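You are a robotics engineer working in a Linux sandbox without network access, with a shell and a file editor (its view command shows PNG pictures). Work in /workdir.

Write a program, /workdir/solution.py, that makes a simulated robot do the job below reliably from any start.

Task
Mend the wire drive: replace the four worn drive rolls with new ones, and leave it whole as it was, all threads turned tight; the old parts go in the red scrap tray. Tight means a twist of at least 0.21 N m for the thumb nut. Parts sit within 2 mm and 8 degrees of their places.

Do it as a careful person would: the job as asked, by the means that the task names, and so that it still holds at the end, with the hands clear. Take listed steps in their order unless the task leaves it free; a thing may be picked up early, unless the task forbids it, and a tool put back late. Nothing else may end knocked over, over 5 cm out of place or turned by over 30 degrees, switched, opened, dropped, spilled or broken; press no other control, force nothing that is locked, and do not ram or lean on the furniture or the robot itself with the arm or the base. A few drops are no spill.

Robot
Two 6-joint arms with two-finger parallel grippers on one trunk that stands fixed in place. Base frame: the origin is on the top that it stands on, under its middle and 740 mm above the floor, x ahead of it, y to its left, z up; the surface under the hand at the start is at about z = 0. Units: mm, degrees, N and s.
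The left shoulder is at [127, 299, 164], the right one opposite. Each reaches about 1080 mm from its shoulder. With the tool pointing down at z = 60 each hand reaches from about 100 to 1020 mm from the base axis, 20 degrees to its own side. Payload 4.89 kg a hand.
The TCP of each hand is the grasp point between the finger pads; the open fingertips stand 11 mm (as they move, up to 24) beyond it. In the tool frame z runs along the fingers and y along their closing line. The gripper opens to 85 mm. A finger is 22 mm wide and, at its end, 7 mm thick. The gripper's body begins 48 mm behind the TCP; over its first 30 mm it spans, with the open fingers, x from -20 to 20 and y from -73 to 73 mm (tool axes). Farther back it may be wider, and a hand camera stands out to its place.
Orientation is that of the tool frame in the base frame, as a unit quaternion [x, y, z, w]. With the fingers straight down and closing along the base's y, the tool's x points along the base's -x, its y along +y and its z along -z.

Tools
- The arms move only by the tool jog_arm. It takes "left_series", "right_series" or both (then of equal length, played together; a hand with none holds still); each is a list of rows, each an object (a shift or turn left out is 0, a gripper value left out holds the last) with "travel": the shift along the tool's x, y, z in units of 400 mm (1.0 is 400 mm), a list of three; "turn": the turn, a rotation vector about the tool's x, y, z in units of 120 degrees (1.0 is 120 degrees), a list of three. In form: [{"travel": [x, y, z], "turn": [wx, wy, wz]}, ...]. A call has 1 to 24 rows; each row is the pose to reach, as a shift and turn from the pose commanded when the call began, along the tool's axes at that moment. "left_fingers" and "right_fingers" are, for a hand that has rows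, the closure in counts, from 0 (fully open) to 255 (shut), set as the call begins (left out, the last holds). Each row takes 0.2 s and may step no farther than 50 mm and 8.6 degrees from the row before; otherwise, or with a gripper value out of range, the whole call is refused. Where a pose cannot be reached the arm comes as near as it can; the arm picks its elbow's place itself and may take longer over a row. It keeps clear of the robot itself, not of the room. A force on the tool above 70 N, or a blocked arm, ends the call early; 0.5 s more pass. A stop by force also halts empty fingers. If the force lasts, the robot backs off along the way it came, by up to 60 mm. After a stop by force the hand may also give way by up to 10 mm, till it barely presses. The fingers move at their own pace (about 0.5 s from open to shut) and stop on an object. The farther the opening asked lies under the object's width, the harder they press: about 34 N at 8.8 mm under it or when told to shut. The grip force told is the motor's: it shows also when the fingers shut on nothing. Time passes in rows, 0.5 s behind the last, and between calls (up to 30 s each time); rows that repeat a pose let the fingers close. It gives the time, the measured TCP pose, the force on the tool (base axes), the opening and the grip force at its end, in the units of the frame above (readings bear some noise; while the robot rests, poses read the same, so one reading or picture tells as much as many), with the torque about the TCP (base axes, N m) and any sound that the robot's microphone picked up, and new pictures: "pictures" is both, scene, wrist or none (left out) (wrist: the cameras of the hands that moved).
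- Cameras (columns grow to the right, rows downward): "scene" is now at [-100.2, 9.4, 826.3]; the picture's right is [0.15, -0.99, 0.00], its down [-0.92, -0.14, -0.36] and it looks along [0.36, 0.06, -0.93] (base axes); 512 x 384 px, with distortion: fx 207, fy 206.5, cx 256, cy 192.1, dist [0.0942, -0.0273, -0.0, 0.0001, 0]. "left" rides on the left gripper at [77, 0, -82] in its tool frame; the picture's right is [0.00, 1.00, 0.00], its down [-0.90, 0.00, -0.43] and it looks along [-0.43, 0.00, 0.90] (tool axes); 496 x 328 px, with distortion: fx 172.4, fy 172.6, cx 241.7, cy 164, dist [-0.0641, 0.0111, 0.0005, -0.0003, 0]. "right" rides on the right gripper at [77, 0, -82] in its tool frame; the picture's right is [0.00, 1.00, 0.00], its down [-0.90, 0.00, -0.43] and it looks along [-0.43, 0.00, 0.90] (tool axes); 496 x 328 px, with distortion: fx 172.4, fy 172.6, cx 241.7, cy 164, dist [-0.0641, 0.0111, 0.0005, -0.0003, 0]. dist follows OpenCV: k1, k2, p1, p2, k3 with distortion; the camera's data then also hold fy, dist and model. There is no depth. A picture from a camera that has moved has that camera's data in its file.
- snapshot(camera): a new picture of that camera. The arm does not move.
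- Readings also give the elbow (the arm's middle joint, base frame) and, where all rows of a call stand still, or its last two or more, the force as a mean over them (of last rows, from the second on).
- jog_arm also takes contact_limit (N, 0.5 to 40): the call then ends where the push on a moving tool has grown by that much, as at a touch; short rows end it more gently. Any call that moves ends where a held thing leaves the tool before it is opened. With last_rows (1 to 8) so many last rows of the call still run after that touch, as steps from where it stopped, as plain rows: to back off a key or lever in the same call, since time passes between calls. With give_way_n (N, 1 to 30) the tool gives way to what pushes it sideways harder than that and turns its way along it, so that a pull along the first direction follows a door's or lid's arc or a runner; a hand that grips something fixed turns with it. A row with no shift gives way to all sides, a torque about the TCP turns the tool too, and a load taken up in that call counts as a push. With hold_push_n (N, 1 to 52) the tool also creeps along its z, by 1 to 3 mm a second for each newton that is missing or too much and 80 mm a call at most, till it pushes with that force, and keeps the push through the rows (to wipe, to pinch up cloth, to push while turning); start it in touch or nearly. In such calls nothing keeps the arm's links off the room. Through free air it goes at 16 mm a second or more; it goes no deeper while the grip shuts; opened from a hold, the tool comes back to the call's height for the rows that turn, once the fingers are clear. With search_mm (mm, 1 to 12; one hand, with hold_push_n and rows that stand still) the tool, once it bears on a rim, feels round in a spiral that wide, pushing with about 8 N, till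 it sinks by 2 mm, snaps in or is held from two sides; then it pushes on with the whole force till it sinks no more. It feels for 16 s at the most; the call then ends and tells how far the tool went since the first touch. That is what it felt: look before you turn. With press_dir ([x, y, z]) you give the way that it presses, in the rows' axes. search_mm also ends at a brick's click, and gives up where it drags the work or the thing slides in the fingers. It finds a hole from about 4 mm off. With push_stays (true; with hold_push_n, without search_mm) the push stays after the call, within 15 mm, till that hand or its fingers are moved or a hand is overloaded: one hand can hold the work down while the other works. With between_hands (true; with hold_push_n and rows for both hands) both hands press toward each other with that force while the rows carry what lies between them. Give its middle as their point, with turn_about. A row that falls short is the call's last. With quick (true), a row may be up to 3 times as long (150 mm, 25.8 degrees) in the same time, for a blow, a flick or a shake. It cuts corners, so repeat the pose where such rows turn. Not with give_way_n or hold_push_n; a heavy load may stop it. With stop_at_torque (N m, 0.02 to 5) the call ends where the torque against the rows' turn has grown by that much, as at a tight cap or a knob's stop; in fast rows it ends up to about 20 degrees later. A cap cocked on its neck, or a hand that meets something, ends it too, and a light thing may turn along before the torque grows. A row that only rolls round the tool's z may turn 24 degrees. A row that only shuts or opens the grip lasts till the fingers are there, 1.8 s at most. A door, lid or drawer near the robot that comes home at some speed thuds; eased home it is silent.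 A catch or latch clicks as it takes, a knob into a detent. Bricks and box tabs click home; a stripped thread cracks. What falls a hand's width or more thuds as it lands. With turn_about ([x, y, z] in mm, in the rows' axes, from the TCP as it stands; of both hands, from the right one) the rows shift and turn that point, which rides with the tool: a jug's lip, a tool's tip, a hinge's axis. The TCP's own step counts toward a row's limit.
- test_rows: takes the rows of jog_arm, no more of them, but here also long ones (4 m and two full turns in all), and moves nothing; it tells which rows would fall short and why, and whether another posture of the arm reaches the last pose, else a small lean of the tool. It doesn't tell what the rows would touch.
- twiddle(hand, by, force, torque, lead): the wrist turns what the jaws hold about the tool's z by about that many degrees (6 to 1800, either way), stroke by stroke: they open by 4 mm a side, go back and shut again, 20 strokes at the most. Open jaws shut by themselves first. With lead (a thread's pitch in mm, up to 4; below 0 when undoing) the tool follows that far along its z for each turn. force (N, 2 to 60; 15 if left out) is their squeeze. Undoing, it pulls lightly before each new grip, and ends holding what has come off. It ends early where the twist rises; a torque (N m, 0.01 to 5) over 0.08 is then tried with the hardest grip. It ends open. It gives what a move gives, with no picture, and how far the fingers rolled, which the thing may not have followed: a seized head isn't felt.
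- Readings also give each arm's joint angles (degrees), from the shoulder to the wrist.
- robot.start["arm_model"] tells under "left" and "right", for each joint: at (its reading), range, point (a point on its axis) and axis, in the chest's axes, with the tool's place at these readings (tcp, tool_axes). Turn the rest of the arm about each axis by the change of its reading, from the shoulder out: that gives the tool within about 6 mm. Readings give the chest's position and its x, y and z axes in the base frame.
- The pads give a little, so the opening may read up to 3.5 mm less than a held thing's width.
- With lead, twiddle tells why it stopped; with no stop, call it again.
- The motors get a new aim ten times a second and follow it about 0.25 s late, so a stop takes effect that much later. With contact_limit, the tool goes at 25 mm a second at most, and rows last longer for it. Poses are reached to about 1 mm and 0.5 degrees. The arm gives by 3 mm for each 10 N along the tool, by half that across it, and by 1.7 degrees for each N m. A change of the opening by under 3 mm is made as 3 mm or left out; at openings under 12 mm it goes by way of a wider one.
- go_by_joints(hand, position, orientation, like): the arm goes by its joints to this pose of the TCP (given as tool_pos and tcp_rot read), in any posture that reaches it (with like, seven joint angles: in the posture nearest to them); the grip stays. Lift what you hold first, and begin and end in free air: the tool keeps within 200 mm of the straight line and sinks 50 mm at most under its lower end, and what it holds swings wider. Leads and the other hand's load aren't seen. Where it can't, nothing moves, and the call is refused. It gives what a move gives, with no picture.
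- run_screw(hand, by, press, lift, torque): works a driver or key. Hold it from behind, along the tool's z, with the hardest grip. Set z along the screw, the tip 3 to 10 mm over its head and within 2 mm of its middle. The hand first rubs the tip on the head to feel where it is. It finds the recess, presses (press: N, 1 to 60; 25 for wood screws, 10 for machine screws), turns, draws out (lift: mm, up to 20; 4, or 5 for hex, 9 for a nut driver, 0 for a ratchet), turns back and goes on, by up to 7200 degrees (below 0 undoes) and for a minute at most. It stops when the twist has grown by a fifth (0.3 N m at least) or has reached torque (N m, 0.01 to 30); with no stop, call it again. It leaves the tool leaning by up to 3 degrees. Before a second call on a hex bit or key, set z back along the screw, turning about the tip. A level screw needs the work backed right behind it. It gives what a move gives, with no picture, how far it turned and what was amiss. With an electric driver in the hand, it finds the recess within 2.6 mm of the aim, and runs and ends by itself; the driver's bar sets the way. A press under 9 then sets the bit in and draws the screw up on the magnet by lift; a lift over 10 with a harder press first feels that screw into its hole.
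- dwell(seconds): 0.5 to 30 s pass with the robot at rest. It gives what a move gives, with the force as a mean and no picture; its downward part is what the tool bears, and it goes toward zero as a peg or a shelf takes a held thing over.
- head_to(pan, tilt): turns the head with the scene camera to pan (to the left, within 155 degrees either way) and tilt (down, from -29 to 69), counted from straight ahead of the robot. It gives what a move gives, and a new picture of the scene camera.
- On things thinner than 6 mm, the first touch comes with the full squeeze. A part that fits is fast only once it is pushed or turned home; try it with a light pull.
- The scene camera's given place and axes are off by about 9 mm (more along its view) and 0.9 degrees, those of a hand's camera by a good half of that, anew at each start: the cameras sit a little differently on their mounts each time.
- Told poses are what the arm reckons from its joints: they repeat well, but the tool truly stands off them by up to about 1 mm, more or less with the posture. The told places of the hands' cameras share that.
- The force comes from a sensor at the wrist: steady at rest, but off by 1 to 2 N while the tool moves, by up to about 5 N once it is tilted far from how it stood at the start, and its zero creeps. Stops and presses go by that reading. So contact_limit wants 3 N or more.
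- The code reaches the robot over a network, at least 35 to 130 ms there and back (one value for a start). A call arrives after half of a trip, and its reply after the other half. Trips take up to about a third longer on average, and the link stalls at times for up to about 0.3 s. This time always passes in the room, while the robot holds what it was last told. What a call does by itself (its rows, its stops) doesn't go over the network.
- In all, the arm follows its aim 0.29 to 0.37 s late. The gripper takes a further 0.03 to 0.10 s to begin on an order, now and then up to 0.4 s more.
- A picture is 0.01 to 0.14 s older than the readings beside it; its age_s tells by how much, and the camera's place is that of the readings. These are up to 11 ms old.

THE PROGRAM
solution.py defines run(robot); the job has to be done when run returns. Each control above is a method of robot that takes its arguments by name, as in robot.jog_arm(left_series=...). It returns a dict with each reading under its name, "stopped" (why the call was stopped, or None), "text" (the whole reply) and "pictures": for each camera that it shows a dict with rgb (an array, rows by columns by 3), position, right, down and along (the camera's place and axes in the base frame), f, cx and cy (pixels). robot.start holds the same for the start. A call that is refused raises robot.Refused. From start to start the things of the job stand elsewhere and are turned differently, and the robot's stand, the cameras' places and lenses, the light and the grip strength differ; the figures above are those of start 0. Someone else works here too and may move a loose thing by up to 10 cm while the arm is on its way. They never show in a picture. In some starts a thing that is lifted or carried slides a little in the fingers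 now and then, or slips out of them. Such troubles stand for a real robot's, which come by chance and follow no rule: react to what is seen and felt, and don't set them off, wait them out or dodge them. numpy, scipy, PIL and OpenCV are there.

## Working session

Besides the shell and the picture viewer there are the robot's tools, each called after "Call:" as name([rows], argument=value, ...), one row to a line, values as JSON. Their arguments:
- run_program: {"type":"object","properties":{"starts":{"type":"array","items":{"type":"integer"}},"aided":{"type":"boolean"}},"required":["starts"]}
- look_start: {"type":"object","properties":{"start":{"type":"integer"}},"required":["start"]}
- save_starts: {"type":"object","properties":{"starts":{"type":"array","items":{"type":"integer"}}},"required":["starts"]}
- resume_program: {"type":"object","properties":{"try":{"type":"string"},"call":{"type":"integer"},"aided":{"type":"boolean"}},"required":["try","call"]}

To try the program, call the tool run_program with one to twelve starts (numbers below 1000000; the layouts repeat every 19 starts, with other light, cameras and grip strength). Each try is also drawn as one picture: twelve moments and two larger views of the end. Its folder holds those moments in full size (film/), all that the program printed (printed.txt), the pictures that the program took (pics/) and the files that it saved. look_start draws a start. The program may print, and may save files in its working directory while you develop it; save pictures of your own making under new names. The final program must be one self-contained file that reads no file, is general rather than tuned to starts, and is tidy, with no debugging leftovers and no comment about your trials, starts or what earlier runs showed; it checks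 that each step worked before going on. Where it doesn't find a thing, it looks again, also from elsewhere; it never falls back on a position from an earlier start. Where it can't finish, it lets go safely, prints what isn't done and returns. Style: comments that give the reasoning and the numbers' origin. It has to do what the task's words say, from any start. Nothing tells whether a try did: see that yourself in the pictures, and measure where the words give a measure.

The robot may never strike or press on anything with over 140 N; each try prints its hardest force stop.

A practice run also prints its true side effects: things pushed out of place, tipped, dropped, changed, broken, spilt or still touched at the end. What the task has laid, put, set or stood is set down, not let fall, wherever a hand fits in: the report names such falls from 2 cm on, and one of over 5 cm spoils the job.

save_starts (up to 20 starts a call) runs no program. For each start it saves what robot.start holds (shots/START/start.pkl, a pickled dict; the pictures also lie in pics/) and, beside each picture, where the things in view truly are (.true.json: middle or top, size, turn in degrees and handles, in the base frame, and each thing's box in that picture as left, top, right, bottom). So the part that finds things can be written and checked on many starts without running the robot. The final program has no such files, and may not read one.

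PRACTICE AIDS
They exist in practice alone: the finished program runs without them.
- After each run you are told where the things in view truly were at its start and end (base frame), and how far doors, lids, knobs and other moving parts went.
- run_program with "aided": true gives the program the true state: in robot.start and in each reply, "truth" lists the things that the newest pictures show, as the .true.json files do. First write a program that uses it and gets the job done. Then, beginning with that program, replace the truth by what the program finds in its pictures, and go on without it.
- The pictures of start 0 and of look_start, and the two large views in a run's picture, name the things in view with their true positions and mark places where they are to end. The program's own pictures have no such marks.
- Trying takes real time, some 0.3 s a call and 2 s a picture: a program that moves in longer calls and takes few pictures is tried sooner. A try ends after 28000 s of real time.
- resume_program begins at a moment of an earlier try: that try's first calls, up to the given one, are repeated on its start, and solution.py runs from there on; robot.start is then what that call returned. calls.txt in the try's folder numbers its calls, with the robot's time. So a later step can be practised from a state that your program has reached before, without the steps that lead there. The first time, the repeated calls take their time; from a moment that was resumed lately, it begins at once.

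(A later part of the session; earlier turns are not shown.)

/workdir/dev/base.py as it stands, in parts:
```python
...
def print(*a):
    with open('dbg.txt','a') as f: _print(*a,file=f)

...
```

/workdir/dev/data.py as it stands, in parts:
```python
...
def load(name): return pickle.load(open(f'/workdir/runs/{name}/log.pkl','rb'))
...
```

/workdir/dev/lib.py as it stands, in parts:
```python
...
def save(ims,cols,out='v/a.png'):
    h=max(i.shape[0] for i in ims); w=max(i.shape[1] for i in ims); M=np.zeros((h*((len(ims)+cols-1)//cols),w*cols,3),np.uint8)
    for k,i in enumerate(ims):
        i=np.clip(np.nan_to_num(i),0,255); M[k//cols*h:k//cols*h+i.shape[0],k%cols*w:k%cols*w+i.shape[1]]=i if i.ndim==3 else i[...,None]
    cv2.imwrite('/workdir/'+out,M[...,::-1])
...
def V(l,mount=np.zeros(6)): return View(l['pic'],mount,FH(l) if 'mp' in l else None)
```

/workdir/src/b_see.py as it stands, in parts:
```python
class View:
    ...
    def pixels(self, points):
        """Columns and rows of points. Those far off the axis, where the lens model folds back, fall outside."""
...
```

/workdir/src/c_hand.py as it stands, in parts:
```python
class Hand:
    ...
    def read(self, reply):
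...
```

```bash
cd /workdir; ls runs; cat dev/lib.py dev/data.py dev/cases.py dev/mont.py
```

```text
002_start0
003_start0
004_start0
005_start0
006_start0
007_start0
008_start0
009_start0
010_start13
010_start18
010_start2
010_start5
010_start6
010_start7
011_start10
011_start13
011_start18
011_start5
011_start6
011_start7
012_start0
012_start13
012_start6
013_start0
013_start1
013_start10
013_start3
013_start4
013_start7
013_start8
013_start9
014_start11
014_start14
014_start15
014_start16
014_start2
014_start5
015_start12
015_start3
015_start7
016_start12
016_start17
016_start18
016_start3
016_start7
016_start9
import sys,glob,pickle,time; sys.path.insert(0,'/workdir/dev')
for f in sorted(glob.glob('/workdir/src/*.py')): exec(compile(open(f).read(),f,'exec'))
dbg=lambda *a:None
np.set_printoptions(precision=2,suppress=True,linewidth=220)
def save(ims,cols,out='v/a.png'):
    h=max(i.shape[0] for i in ims); w=max(i.shape[1] for i in ims); M=np.zeros((h*((len(ims)+cols-1)//cols),w*cols,3),np.uint8)
    for k,i in enumerate(ims):
        i=np.clip(np.nan_to_num(i),0,255); M[k//cols*h:k//cols*h+i.shape[0],k%cols*w:k%cols*w+i.shape[1]]=i if i.ndim==3 else i[...,None]
    cv2.imwrite('/workdir/'+out,M[...,::-1])
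def rgbplan(v,c,half,step): return np.dstack([v.plan(v.rgb[...,k],np.array(c,float),half,step)[0] for k in range(3)])[::-1,::-1]
class FH:
    def __init__(s,l): s.pos=np.array(l['mp']); s.axes=np.array(l['mR']); s.width=l['w']
def V(l,mount=np.zeros(6)): return View(l['pic'],mount,FH(l) if 'mp' in l else None)
import pickle,glob
def load(name): return pickle.load(open(f'/workdir/runs/{name}/log.pkl','rb'))
SETS={int(d.split('start')[1]):load(d) for d in ['010_start2','011_start5','011_start6','011_start7','011_start10','011_start13','011_start18']}
def truth(L,name):
    for l in L:
        t=[t for t in (l.get('truth') or []) if t['name']==name and 'centre' in t]
        if t: return t
import pickle,glob,os
def cases():
    out=[]
    for d in sorted(glob.glob('/workdir/runs/01[34]_start*')):
        L=[l for l in pickle.load(open(d+'/log.pkl','rb')) if 'stray' in l]
        keys=[]
        for l in L:
            if tuple(l['where']) not in keys: keys.append(tuple(l['where']))
        for k in keys:
            ls=[l for l in L if tuple(l['where'])==k]
            out.append(dict(run=d[14:],t=ls[0]['stray'],where=ls[0]['where'],drive=ls[0]['drive'],far=[l for l in ls if l['tag'].startswith('far')],near=[l for l in ls if l['tag'].startswith('near')]))
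    return out
import sys,glob,numpy as np
from PIL import Image, ImageDraw
def mont(files,cols,scale,rot,out,crop=None):
    ims=[]
    for f in files:
        im=Image.open(f).convert('RGB')
        if crop: im=im.crop(crop)
        if rot: im=im.rotate(180)
        im=im.resize((int(im.width*scale),int(im.height*scale)),Image.LANCZOS)
        ImageDraw.Draw(im).text((3,3),f.split('/')[-1],fill=(0,255,0))
        ims.append(im)
    w=max(i.width for i in ims);h=max(i.height for i in ims)
    M=Image.new('RGB',(w*cols,h*((len(ims)+cols-1)//cols)))
    for k,i in enumerate(ims): M.paste(i,(k%cols*w,k//cols*h))
    M.save(out)
if __name__=='__main__':
    d,cols,scale,rot=sys.argv[1],int(sys.argv[2]),float(sys.argv[3]),int(sys.argv[4])
    crop=None; a=sys.argv[5:]
    if a and ',' in a[0]: crop=tuple(map(int,a[0].split(','))); a=a[1:]
    files=[f for n in a for f in sorted(glob.glob(f'{d}/pics/{n.zfill(3) if n.isdigit() else n}*.png'))]
    mont(files,cols,scale,rot,'v/a.png',crop)
```

```bash
cd /workdir && for s in runs/016_*; do echo == $s; grep -E "DROP|LIES|TROUBLE|SKIP" $s/dbg.txt | uniq -c | cut -c1-150; done
```

```text
== runs/016_start12
      1 DROP worn roll [196.74 -74.57 131.  ]
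      1 TROUBLE practice drop
      1 LIES worn roll [197.0, -75.0, 9.0] tilt 7 from drive [ -54. -145.] flew 13
      1 DROP worn roll [361.09  31.49 131.  ]
      1 TROUBLE practice drop
      1 LIES worn roll [407.0, 43.0, 6.0] tilt 0 from drive [156. -27.] flew 31
      1 TROUBLE the worn roll isn't to be seen
      1 LIES worn roll [407.0, 43.0, 6.0] tilt 0 from drive [156. -27.] flew 7
      1 TROUBLE the worn roll isn't to be seen
      1 LIES worn roll [407.0, 43.0, 6.0] tilt 0 from drive [156. -27.] flew 7
      1 TROUBLE the worn roll isn't to be seen
      1 LIES worn roll [407.0, 43.0, 6.0] tilt 0 from drive [156. -27.] flew 0
      1 TROUBLE the worn roll isn't to be seen
      1 LIES worn roll [407.0, 43.0, 6.0] tilt 0 from drive [156. -27.] flew 7
      1 TROUBLE the worn roll isn't to be seen
      1 LIES worn roll [407.0, 43.0, 6.0] tilt 0 from drive [156. -27.] flew 7
      1 TROUBLE the worn roll isn't to be seen
      1 LIES worn roll [407.0, 43.0, 6.0] tilt 0 from drive [156. -27.] flew 0
      1 TROUBLE the worn roll isn't to be seen
      1 LIES worn roll [407.0, 43.0, 6.0] tilt 0 from drive [156. -27.] flew 0
      1 TROUBLE the worn roll isn't to be seen
      1 LIES worn roll [407.0, 43.0, 6.0] tilt 0 from drive [156. -27.] flew 7
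      1 TROUBLE the worn roll isn't to be seen
      1 LIES worn roll [407.0, 43.0, 6.0] tilt 0 from drive [156. -27.] flew 0
      1 TROUBLE the worn roll could not be pinned down
== runs/016_start17
      1 DROP keeper plate [169.8  -29.56 119.62]
      1 TROUBLE practice drop
      1 LIES keeper plate [165.0, -30.0, 14.0] tilt 22 from drive [-135.   -0.] flew 5
      1 TROUBLE the fingers did not close on the keeper plate
      1 LIES keeper plate [161.0, -30.0, 13.0] tilt 20 from drive [-139.   -0.] flew 4
      1 TROUBLE the fingers did not close on the keeper plate
      1 LIES keeper plate [156.0, -30.0, 13.0] tilt 19 from drive [-144.   -0.] flew 5
      1 TROUBLE the fingers did not close on the keeper plate
      1 LIES keeper plate [153.0, -29.0, 4.0] tilt 0 from drive [-147.    1.] flew 3
      1 DROP worn roll [387.7  -67.82 131.  ]
      1 TROUBLE practice drop
      1 LIES worn roll [389.0, -45.0, 54.0] tilt 0 from drive [ 89. -15.] flew 29
      1 DROP worn roll [442.55 -47.9  116.55]
      1 TROUBLE practice drop
      1 LIES worn roll [447.0, -47.0, 6.0] tilt 0 from drive [147. -17.] flew 1
      1 TROUBLE the worn roll isn't to be seen
      1 LIES worn roll [447.0, -47.0, 6.0] tilt 0 from drive [147. -17.] flew 0
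      1 TROUBLE the worn roll isn't to be seen
      1 LIES worn roll [447.0, -47.0, 6.0] tilt 0 from drive [147. -17.] flew 0
      1 TROUBLE the worn roll isn't to be seen
      1 LIES worn roll [447.0, -47.0, 6.0] tilt 0 from drive [147. -17.] flew 0
      1 TROUBLE the worn roll isn't to be seen
      1 LIES worn roll [447.0, -47.0, 6.0] tilt 0 from drive [147. -17.] flew 0
      1 TROUBLE the worn roll isn't to be seen
      1 LIES worn roll [447.0, -47.0, 6.0] tilt 0 from drive [147. -17.] flew 0
      1 TROUBLE the worn roll isn't to be seen
      1 LIES worn roll [447.0, -47.0, 6.0] tilt 0 from drive [147. -17.] flew 0
      1 TROUBLE the worn roll isn't to be seen
      1 LIES worn roll [447.0, -47.0, 6.0] tilt 0 from drive [147. -17.] flew 0
      1 TROUBLE the worn roll isn't to be seen
      1 LIES worn roll [447.0, -47.0, 6.0] tilt 0 from drive [147. -17.] flew 0
      1 TROUBLE the worn roll isn't to be seen
== runs/016_start18
      1 DROP keeper plate [322.81 -79.98 139.  ]
      1 TROUBLE practice drop
      1 LIES keeper plate [427.0, -49.0, 4.0] tilt 180 from drive [178.  31.] flew 90
      1 SKIP no hand can get at the keeper plate
      1 DROP worn roll [356.99 -42.32 131.  ]
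      1 TROUBLE practice drop
      1 LIES worn roll [361.0, 28.0, 11.0] tilt 180 from drive [112. 108.] flew 71
      1 DROP worn roll [324.01 100.02  66.  ]
      1 TROUBLE practice drop
      1 LIES worn roll [323.0, 100.0, 6.0] tilt 180 from drive [ 74. 180.] flew 1
      1 DROP worn roll [323.39 100.01  66.  ]
      1 TROUBLE practice drop
      1 LIES worn roll [324.0, 101.0, 6.0] tilt 180 from drive [ 75. 181.] flew 1
      1 TROUBLE the worn roll doesn't lie as it was set down
      1 LIES worn roll [324.0, 100.0, 6.0] tilt 180 from drive [ 75. 180.] flew 0
      1 TROUBLE the worn roll doesn't lie as it was set down
      1 SKIP LOST worn roll
      1 DROP worn roll [ 193.85 -128.03  131.  ]
      1 TROUBLE practice drop
      1 SKIP LOST worn roll
      1 DROP new roll [300.77 -47.   131.22]
      1 TROUBLE practice drop
      1 SKIP LOST new roll
      1 DROP new roll [189.59 -41.81 131.36]
      1 TROUBLE practice drop
      1 SKIP LOST new roll
     11 TROUBLE no hand can get at the keeper plate
== runs/016_start3
      1 DROP thumb nut [202.68  -3.51  72.  ]
      1 TROUBLE practice drop
      1 LIES thumb nut [201.0, -2.0, 9.0] tilt 0 from drive [-99. -72.] flew 13
      1 DROP keeper plate [195.12 309.89  62.5 ]
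      1 TROUBLE practice drop
      1 LIES keeper plate [196.0, 310.0, 4.0] tilt 0 from drive [-104.  240.] flew 1
      1 DROP worn roll [227.62  32.18 131.  ]
      1 TROUBLE practice drop
      1 LIES worn roll [220.0, 32.0, 6.0] tilt 180 from drive [-80. -38.] flew 12
      1 TROUBLE the fingers met something on their way round the worn roll
      1 LIES worn roll [220.0, 32.0, 6.0] tilt 180 from drive [-80. -38.] flew 0
      1 TROUBLE the fingers met something on their way round the worn roll
      1 LIES worn roll [220.0, 32.0, 6.0] tilt 180 from drive [-80. -38.] flew 0
      1 TROUBLE the fingers met something on their way round the worn roll
      1 LIES worn roll [220.0, 32.0, 6.0] tilt 180 from drive [-80. -38.] flew 0
      1 TROUBLE the fingers met something on their way round the worn roll
      1 LIES worn roll [220.0, 32.0, 6.0] tilt 180 from drive [-80. -38.] flew 0
      1 TROUBLE the fingers met something on their way round the worn roll
      1 LIES worn roll [220.0, 32.0, 6.0] tilt 180 from drive [-80. -38.] flew 0
      1 TROUBLE the fingers met something on their way round the worn roll
      1 LIES worn roll [220.0, 32.0, 6.0] tilt 180 from drive [-80. -38.] flew 0
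      1 TROUBLE the fingers met something on their way round the worn roll
      1 LIES worn roll [220.0, 32.0, 6.0] tilt 180 from drive [-80. -38.] flew 0
      1 TROUBLE the fingers met something on their way round the worn roll
      1 LIES worn roll [220.0, 32.0, 6.0] tilt 180 from drive [-80. -38.] flew 0
      1 TROUBLE the fingers met something on their way round the worn roll
      1 LIES worn roll [220.0, 32.0, 6.0] tilt 180 from drive [-80. -38.] flew 0
      1 TROUBLE the fingers met something on their way round the worn roll
== runs/016_start7
      1 DROP keeper plate [254.97 -30.63 139.  ]
      1 TROUBLE practice drop
      1 LIES keeper plate [165.0, -30.0, 13.0] tilt 160 from drive [-135.    1.] flew 69
      1 TROUBLE the fingers did not close on the keeper plate
      1 LIES keeper plate [161.0, -30.0, 13.0] tilt 161 from drive [-139.    1.] flew 4
      1 TROUBLE the fingers did not close on the keeper plate
      1 LIES keeper plate [157.0, -30.0, 4.0] tilt 180 from drive [-143.    1.] flew 4
      8 TROUBLE there is no free spot for the keeper plate
== runs/016_start9
      1 DROP keeper plate [143.51 180.21 139.  ]
      1 TROUBLE practice drop
      1 LIES keeper plate [137.0, 166.0, 22.0] tilt 0 from drive [-114.   46.] flew 21
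      1 DROP keeper plate [171.99 -57.   165.  ]
      1 TROUBLE practice drop
      1 LIES keeper plate [138.0, -53.0, 4.0] tilt 0 from drive [-113. -173.] flew 33
      1 DROP worn roll [ 289.02 -102.01   70.  ]
      1 TROUBLE practice drop
      1 LIES worn roll [289.0, -102.0, 10.0] tilt 0 from drive [  38. -222.] flew 4
      1 DROP worn roll [353.13 158.   131.  ]
      1 TROUBLE practice drop
      1 LIES worn roll [393.0, 221.0, 6.0] tilt 180 from drive [142. 101.] flew 66
      1 TROUBLE the fingers did not close on the new roll
      1 DROP new roll [321.44  82.06 130.56]
      1 TROUBLE practice drop
      1 LIES new roll [341.0, 88.0, 58.0] tilt 13 from drive [ 90. -32.] flew 45
      1 DROP new roll [265.48 297.35 117.95]
      1 TROUBLE practice drop
      1 LIES new roll [262.0, 296.0, 6.0] tilt 0 from drive [ 11. 176.] flew 3
      1 DROP new roll [177.56 158.07 129.32]
      1 TROUBLE practice drop
      1 LIES new roll [192.0, 159.0, 11.0] tilt 0 from drive [-59.  39.] flew 3
      1 SKIP no hand can get at the new roll
      1 TROUBLE there is no clear way
      1 TROUBLE the thumb nut isn't to be seen
      1 LIES thumb nut [166.0, 95.0, 15.0] tilt 90 from drive [-85. -25.] flew 145
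      1 SKIP no hand can get at the thumb nut
```

```bash
cd /workdir && ls runs/016_start9 runs/013_start0 runs/013_start0/film | head -60; cat runs/013_start8/printed.txt | tail -30
```

```text
runs/013_start0:
calls.txt
dbg.txt
film
film.png
log.pkl
pics
printed.txt
solution.py

runs/013_start0/film:
00_0s.png
01_24s.png
02_42s.png
03_66s.png
04_94s.png
05_234s.png
06_439s.png
07_541s.png
08_667s.png
09_830s.png
10_1014s.png
11_1252s.png

runs/016_start9:
calls.txt
cases.pkl
dbg.txt
film
film.png
log.pkl
pics
printed.txt
solution.py
Not finished: no worn roll is to be found
```

View /workdir/start0/pics/000_scene.png

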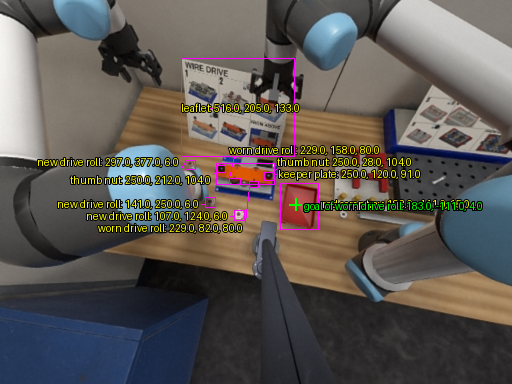

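View /workdir/runs/013_start0/film.png

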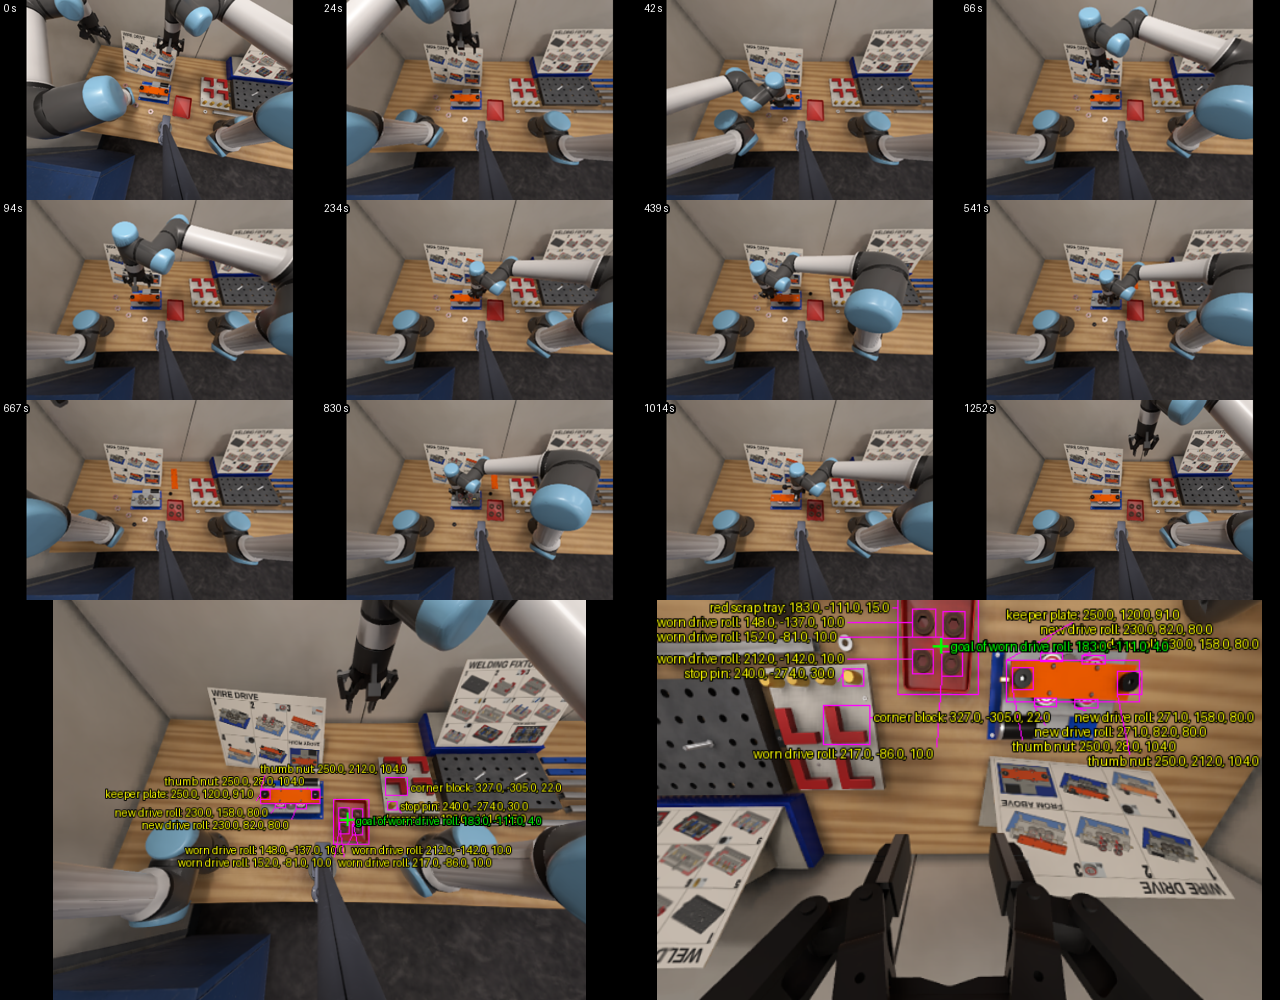

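```bash
cd /workdir && cat > dev/cases.py <<'E'
import pickle,glob,os
def cases(pat='0*'):
    out=[]
    for d in sorted(glob.glob(f'/workdir/runs/{pat}_start*/cases.pkl')):
        last=None
        for c in pickle.load(open(d,'rb')):
            key=(c['kind'],tuple(c['t']['centre']),c['t']['tilt']) if c['t'] else None
            if key is None or key!=last: out.append(dict(c,run=d.split('/')[3]))
            last=key
    return out
E
cat > dev/t11.py <<'E'
exec(open('/workdir/dev/lib.py').read())
from cases import cases
C=cases()
ims=[]
for i,c in enumerate(C):
    t=c['t']; print(i,c['run'],c['kind'],t['centre'],t['tilt'],len(c['far']),len(c['close']))
    if c['kind']=='keeper plate': continue
    for l in (c['close']+[None]*4)[:4]:
        if l is None: ims.append(np.zeros((160,160,3))); continue
        v=V(l,l['mount']); uv=v.pixels(np.array(t['centre'],float))
        im=cv2.resize(cv2.getRectSubPix(v.rgb,(90,90),tuple(map(float,uv))),(160,160),interpolation=cv2.INTER_CUBIC)
        cv2.putText(im,str(i),(2,12),0,.45,(0,255,0)); ims.append(im)
save(ims,8)
E
python dev/t11.py
```

```text
0 015_start12 thumb nut [28.0, -42.0, 15.0] 90 4 0
1 015_start3 thumb nut [281.0, -22.0, 104.0] 0 4 4
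2 016_start12 worn roll [197.0, -75.0, 9.0] 7 4 4
3 016_start12 worn roll [407.0, 43.0, 6.0] 0 4 4
4 016_start17 keeper plate [165.0, -30.0, 14.0] 22 4 4
5 016_start17 keeper plate [161.0, -30.0, 13.0] 20 4 4
6 016_start17 keeper plate [156.0, -30.0, 13.0] 19 4 4
7 016_start17 keeper plate [153.0, -29.0, 4.0] 0 4 4
8 016_start17 worn roll [389.0, -45.0, 54.0] 0 4 4
9 016_start17 worn roll [447.0, -47.0, 6.0] 0 4 4
10 016_start18 keeper plate [427.0, -49.0, 4.0] 180 4 4
11 016_start18 worn roll [361.0, 28.0, 11.0] 180 4 4
12 016_start18 worn roll [323.0, 100.0, 6.0] 180 2 4
13 016_start18 worn roll [324.0, 101.0, 6.0] 180 2 4
14 016_start18 worn roll [324.0, 100.0, 6.0] 180 2 4
15 016_start3 thumb nut [201.0, -2.0, 9.0] 0 4 4
16 016_start3 keeper plate [196.0, 310.0, 4.0] 0 4 4
17 016_start3 worn roll [220.0, 32.0, 6.0] 180 4 4
18 016_start7 keeper plate [165.0, -30.0, 13.0] 160 4 4
19 016_start7 keeper plate [161.0, -30.0, 13.0] 161 4 4
20 016_start7 keeper plate [157.0, -30.0, 4.0] 180 4 4
21 016_start9 keeper plate [137.0, 166.0, 22.0] 0 4 4
22 016_start9 keeper plate [138.0, -53.0, 4.0] 0 4 4
23 016_start9 worn roll [289.0, -102.0, 10.0] 0 4 4
24 016_start9 worn roll [393.0, 221.0, 6.0] 180 4 4
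25 016_start9 new roll [341.0, 88.0, 58.0] 13 4 4
26 016_start9 new roll [262.0, 296.0, 6.0] 0 4 4
27 016_start9 new roll [192.0, 159.0, 11.0] 0 4 4
28 016_start9 thumb nut [166.0, 95.0, 15.0] 90 4 4
```

View /workdir/v/a.png

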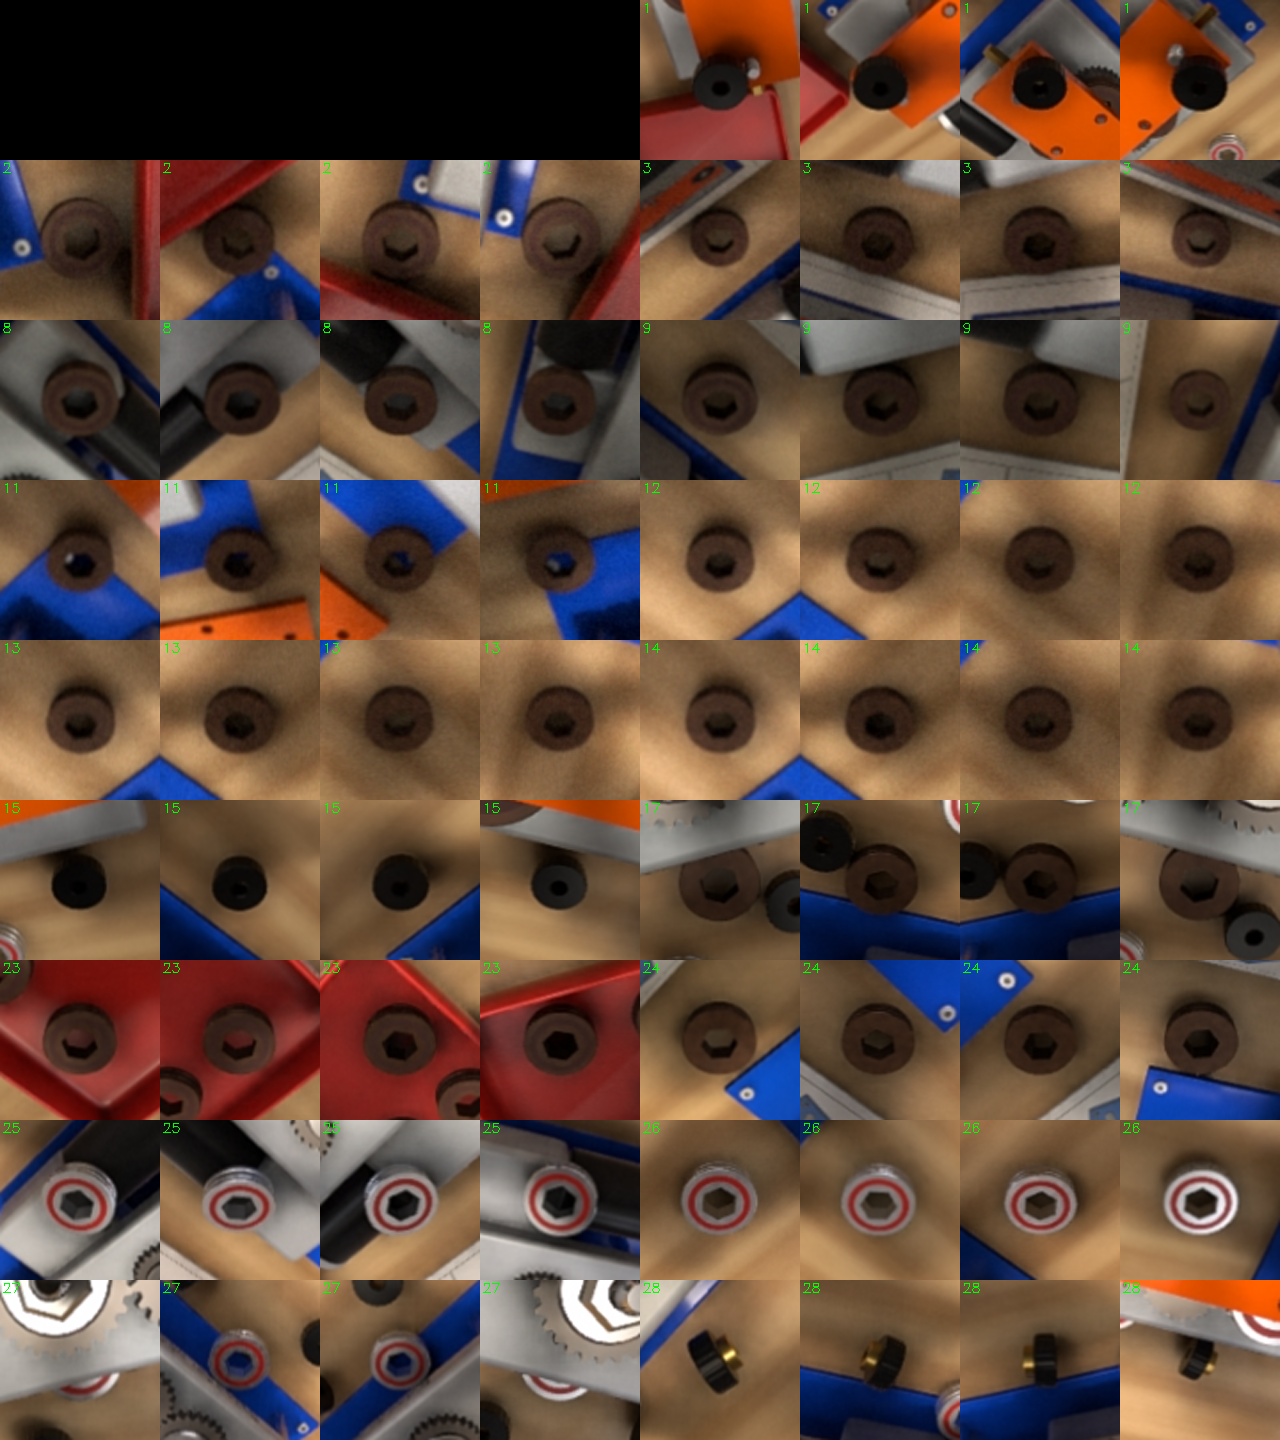

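```bash
cd /workdir && grep -n -E "grip |met something|parts" runs/016_start3/dbg.txt | tail -24 | cut -c1-220; grep -n -B6 -m1 "doesn't lie" runs/016_start18/dbg.txt | cut -c1-250; grep -n -B14 -m1 "did not close on the new" runs/016_start9/dbg.txt | cut -c1-250; grep -n -B6 -m1 "no clear way" runs/016_start9/dbg.txt | cut -c1-250
```

```text
73:  parts [('t', 207, 2, 0), ('n', 160, 68, 5), ('n', 386, 348, 25), ('n', 320, 292, 10), ('n', 118, 152, -26), ('s', 232, -149, 0)]
78:  parts [('t', 203, 2, 0), ('t', 193, 132, 0), ('n', 119, 150, -26), ('n', 160, 68, 5), ('n', 386, 348, 25), ('n', 320, 292, 10), ('s', 232, -149, 0)]
85:  parts [('n', 321, 292, 8), ('t', 195, 131, 0), ('t', 203, 2, 0), ('n', 119, 150, -26), ('n', 160, 68, 5), ('n', 386, 348, 25), ('s', 232, -149, 0)]
117:  parts [('t', 202, -5, 0), ('s', 232, -152, 0), ('k', 196, 310, -90), ('n', 321, 292, 8), ('t', 195, 131, 0), ('n', 119, 150, -26), ('n', 160, 68, 5), ('n', 386, 348, 25)]
143:  grip right 133 [215.24  29.25  27.55] 210 -30 23
145:TROUBLE the fingers met something on their way round the worn roll
165:  grip right 283 [215.24  29.25  27.55] 210 -30 23
167:TROUBLE the fingers met something on their way round the worn roll
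187:  grip right 433 [215.24  29.25  27.55] 210 -30 23
189:TROUBLE the fingers met something on their way round the worn roll
209:  grip right 583 [215.24  29.25  27.55] 210 -30 23
211:TROUBLE the fingers met something on their way round the worn roll
231:  grip right 733 [215.24  29.25  27.55] 210 -30 23
233:TROUBLE the fingers met something on their way round the worn roll
253:  grip right 883 [215.24  29.25  27.55] 210 -30 23
255:TROUBLE the fingers met something on their way round the worn roll
275:  grip right 1033 [215.24  29.25  27.55] 210 -30 23
277:TROUBLE the fingers met something on their way round the worn roll
297:  grip right 1183 [215.24  29.25  27.55] 210 -30 23
299:TROUBLE the fingers met something on their way round the worn roll
319:  grip right 1333 [215.24  29.25  27.55] 210 -30 23
321:TROUBLE the fingers met something on their way round the worn roll
341:  grip right 1483 [215.24  29.25  27.55] 210 -30 23
343:TROUBLE the fingers met something on their way round the worn roll
201-  parts [('k', 429, -47, 90), ('n', 402, 180, -5), ('w', 239, -288, 0), ('w', 296, -314, 0), ('s', 259, -326, 155), ('t', 144, -34, 0), ('t', 148, -121, 0), ('n', 141, 168, 0), ('n', 249, 186, 13), ('n', 291, 260, 25)]
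202-  go l [(324, 100, 66, 90)] 0 [41.0, 41.0]
203-  set down [ 0.09 -0.42  0.1 ] 0
204-  go l [(324, 100, 75, 90)] 0 [36.6, 36.4]
205-  pic 57 [324.   99.6  74.7] 
206-  parts [('n', 324, 98, 10), ('k', 429, -47, 90), ('n', 402, 180, -5), ('w', 239, -288, 0), ('w', 296, -314, 0), ('s', 259, -326, 155), ('t', 144, -34, 0), ('t', 148, -121, 0), ('n', 141, 168, 0), ('n', 249, 186, 13), ('n', 291, 260, 25)]
207:TROUBLE the worn roll doesn't lie as it was set down
235-  measure new roll [230.49  82.42 117.98   2.15   0.16] 1.0
236-  held [ 0.16  0.27 12.93] 2.15 0.06 moved [-0.12  0.27  0.1 ]
237-  seat new roll (0.0, 0.0, 0) [-0.27 -0.11  0.57] 0.08
238-  pic 66 [230.   82.1 145.3] 
239-  measure new roll [230.41  82.08  86.16   1.03   0.32] 1.0
240-STEP fit ['new roll', (-38, -20.5, 86.0)] 903
241-  grip right 7 [327.06 294.22  25.  ] -68 0 179
242-  go r [(230, 82, 149, -1), (327, 294, 149, -68), (327, 294, 75, -68)] 0 [30.3, 34.9]
243-  pic 67 [327.6 294.6  72.9] 
244-  parts [('n', 153, 316, -7), ('n', 327, 294, -8), ('n', 337, 402, -4), ('t', 145, 190, 0), ('w', 349, -157, 0), ('w', 349, -104, 0), ('w', 288, -106, 0), ('s', 318, -132, 0), ('w', 286, -160, 90), ('k', 138, -53, 122), ('t', 147, 46, 0)]
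245-  measure new roll [326.85 293.63  12.    -8.48   0.  ] 1.0
246-  grip right 0 [326.85 293.63  25.  ] -68 0 179
247-  go r [(327, 294, 55, -68)] 0 [34.9, 23.2]
248-  grasp new roll [-0.45  0.17 -1.2 ] 29.6
249:TROUBLE the fingers did not close on the new roll
363-  pic 100 [157.  157.3  75.8] 
364-  stray new roll [192. 159.  11.] [0. 0. 1.]
365-SKIP no hand can get at the new roll
366-STEP fit ['new roll', (38, -20.5, 86.0)] 1162
367-  grip right 15 [337.06 402.22  25.  ] 175 0 160
368-  go r [(337, 402, 75, 175)] 0 [20.3, 10.5]
369:TROUBLE there is no clear way
```

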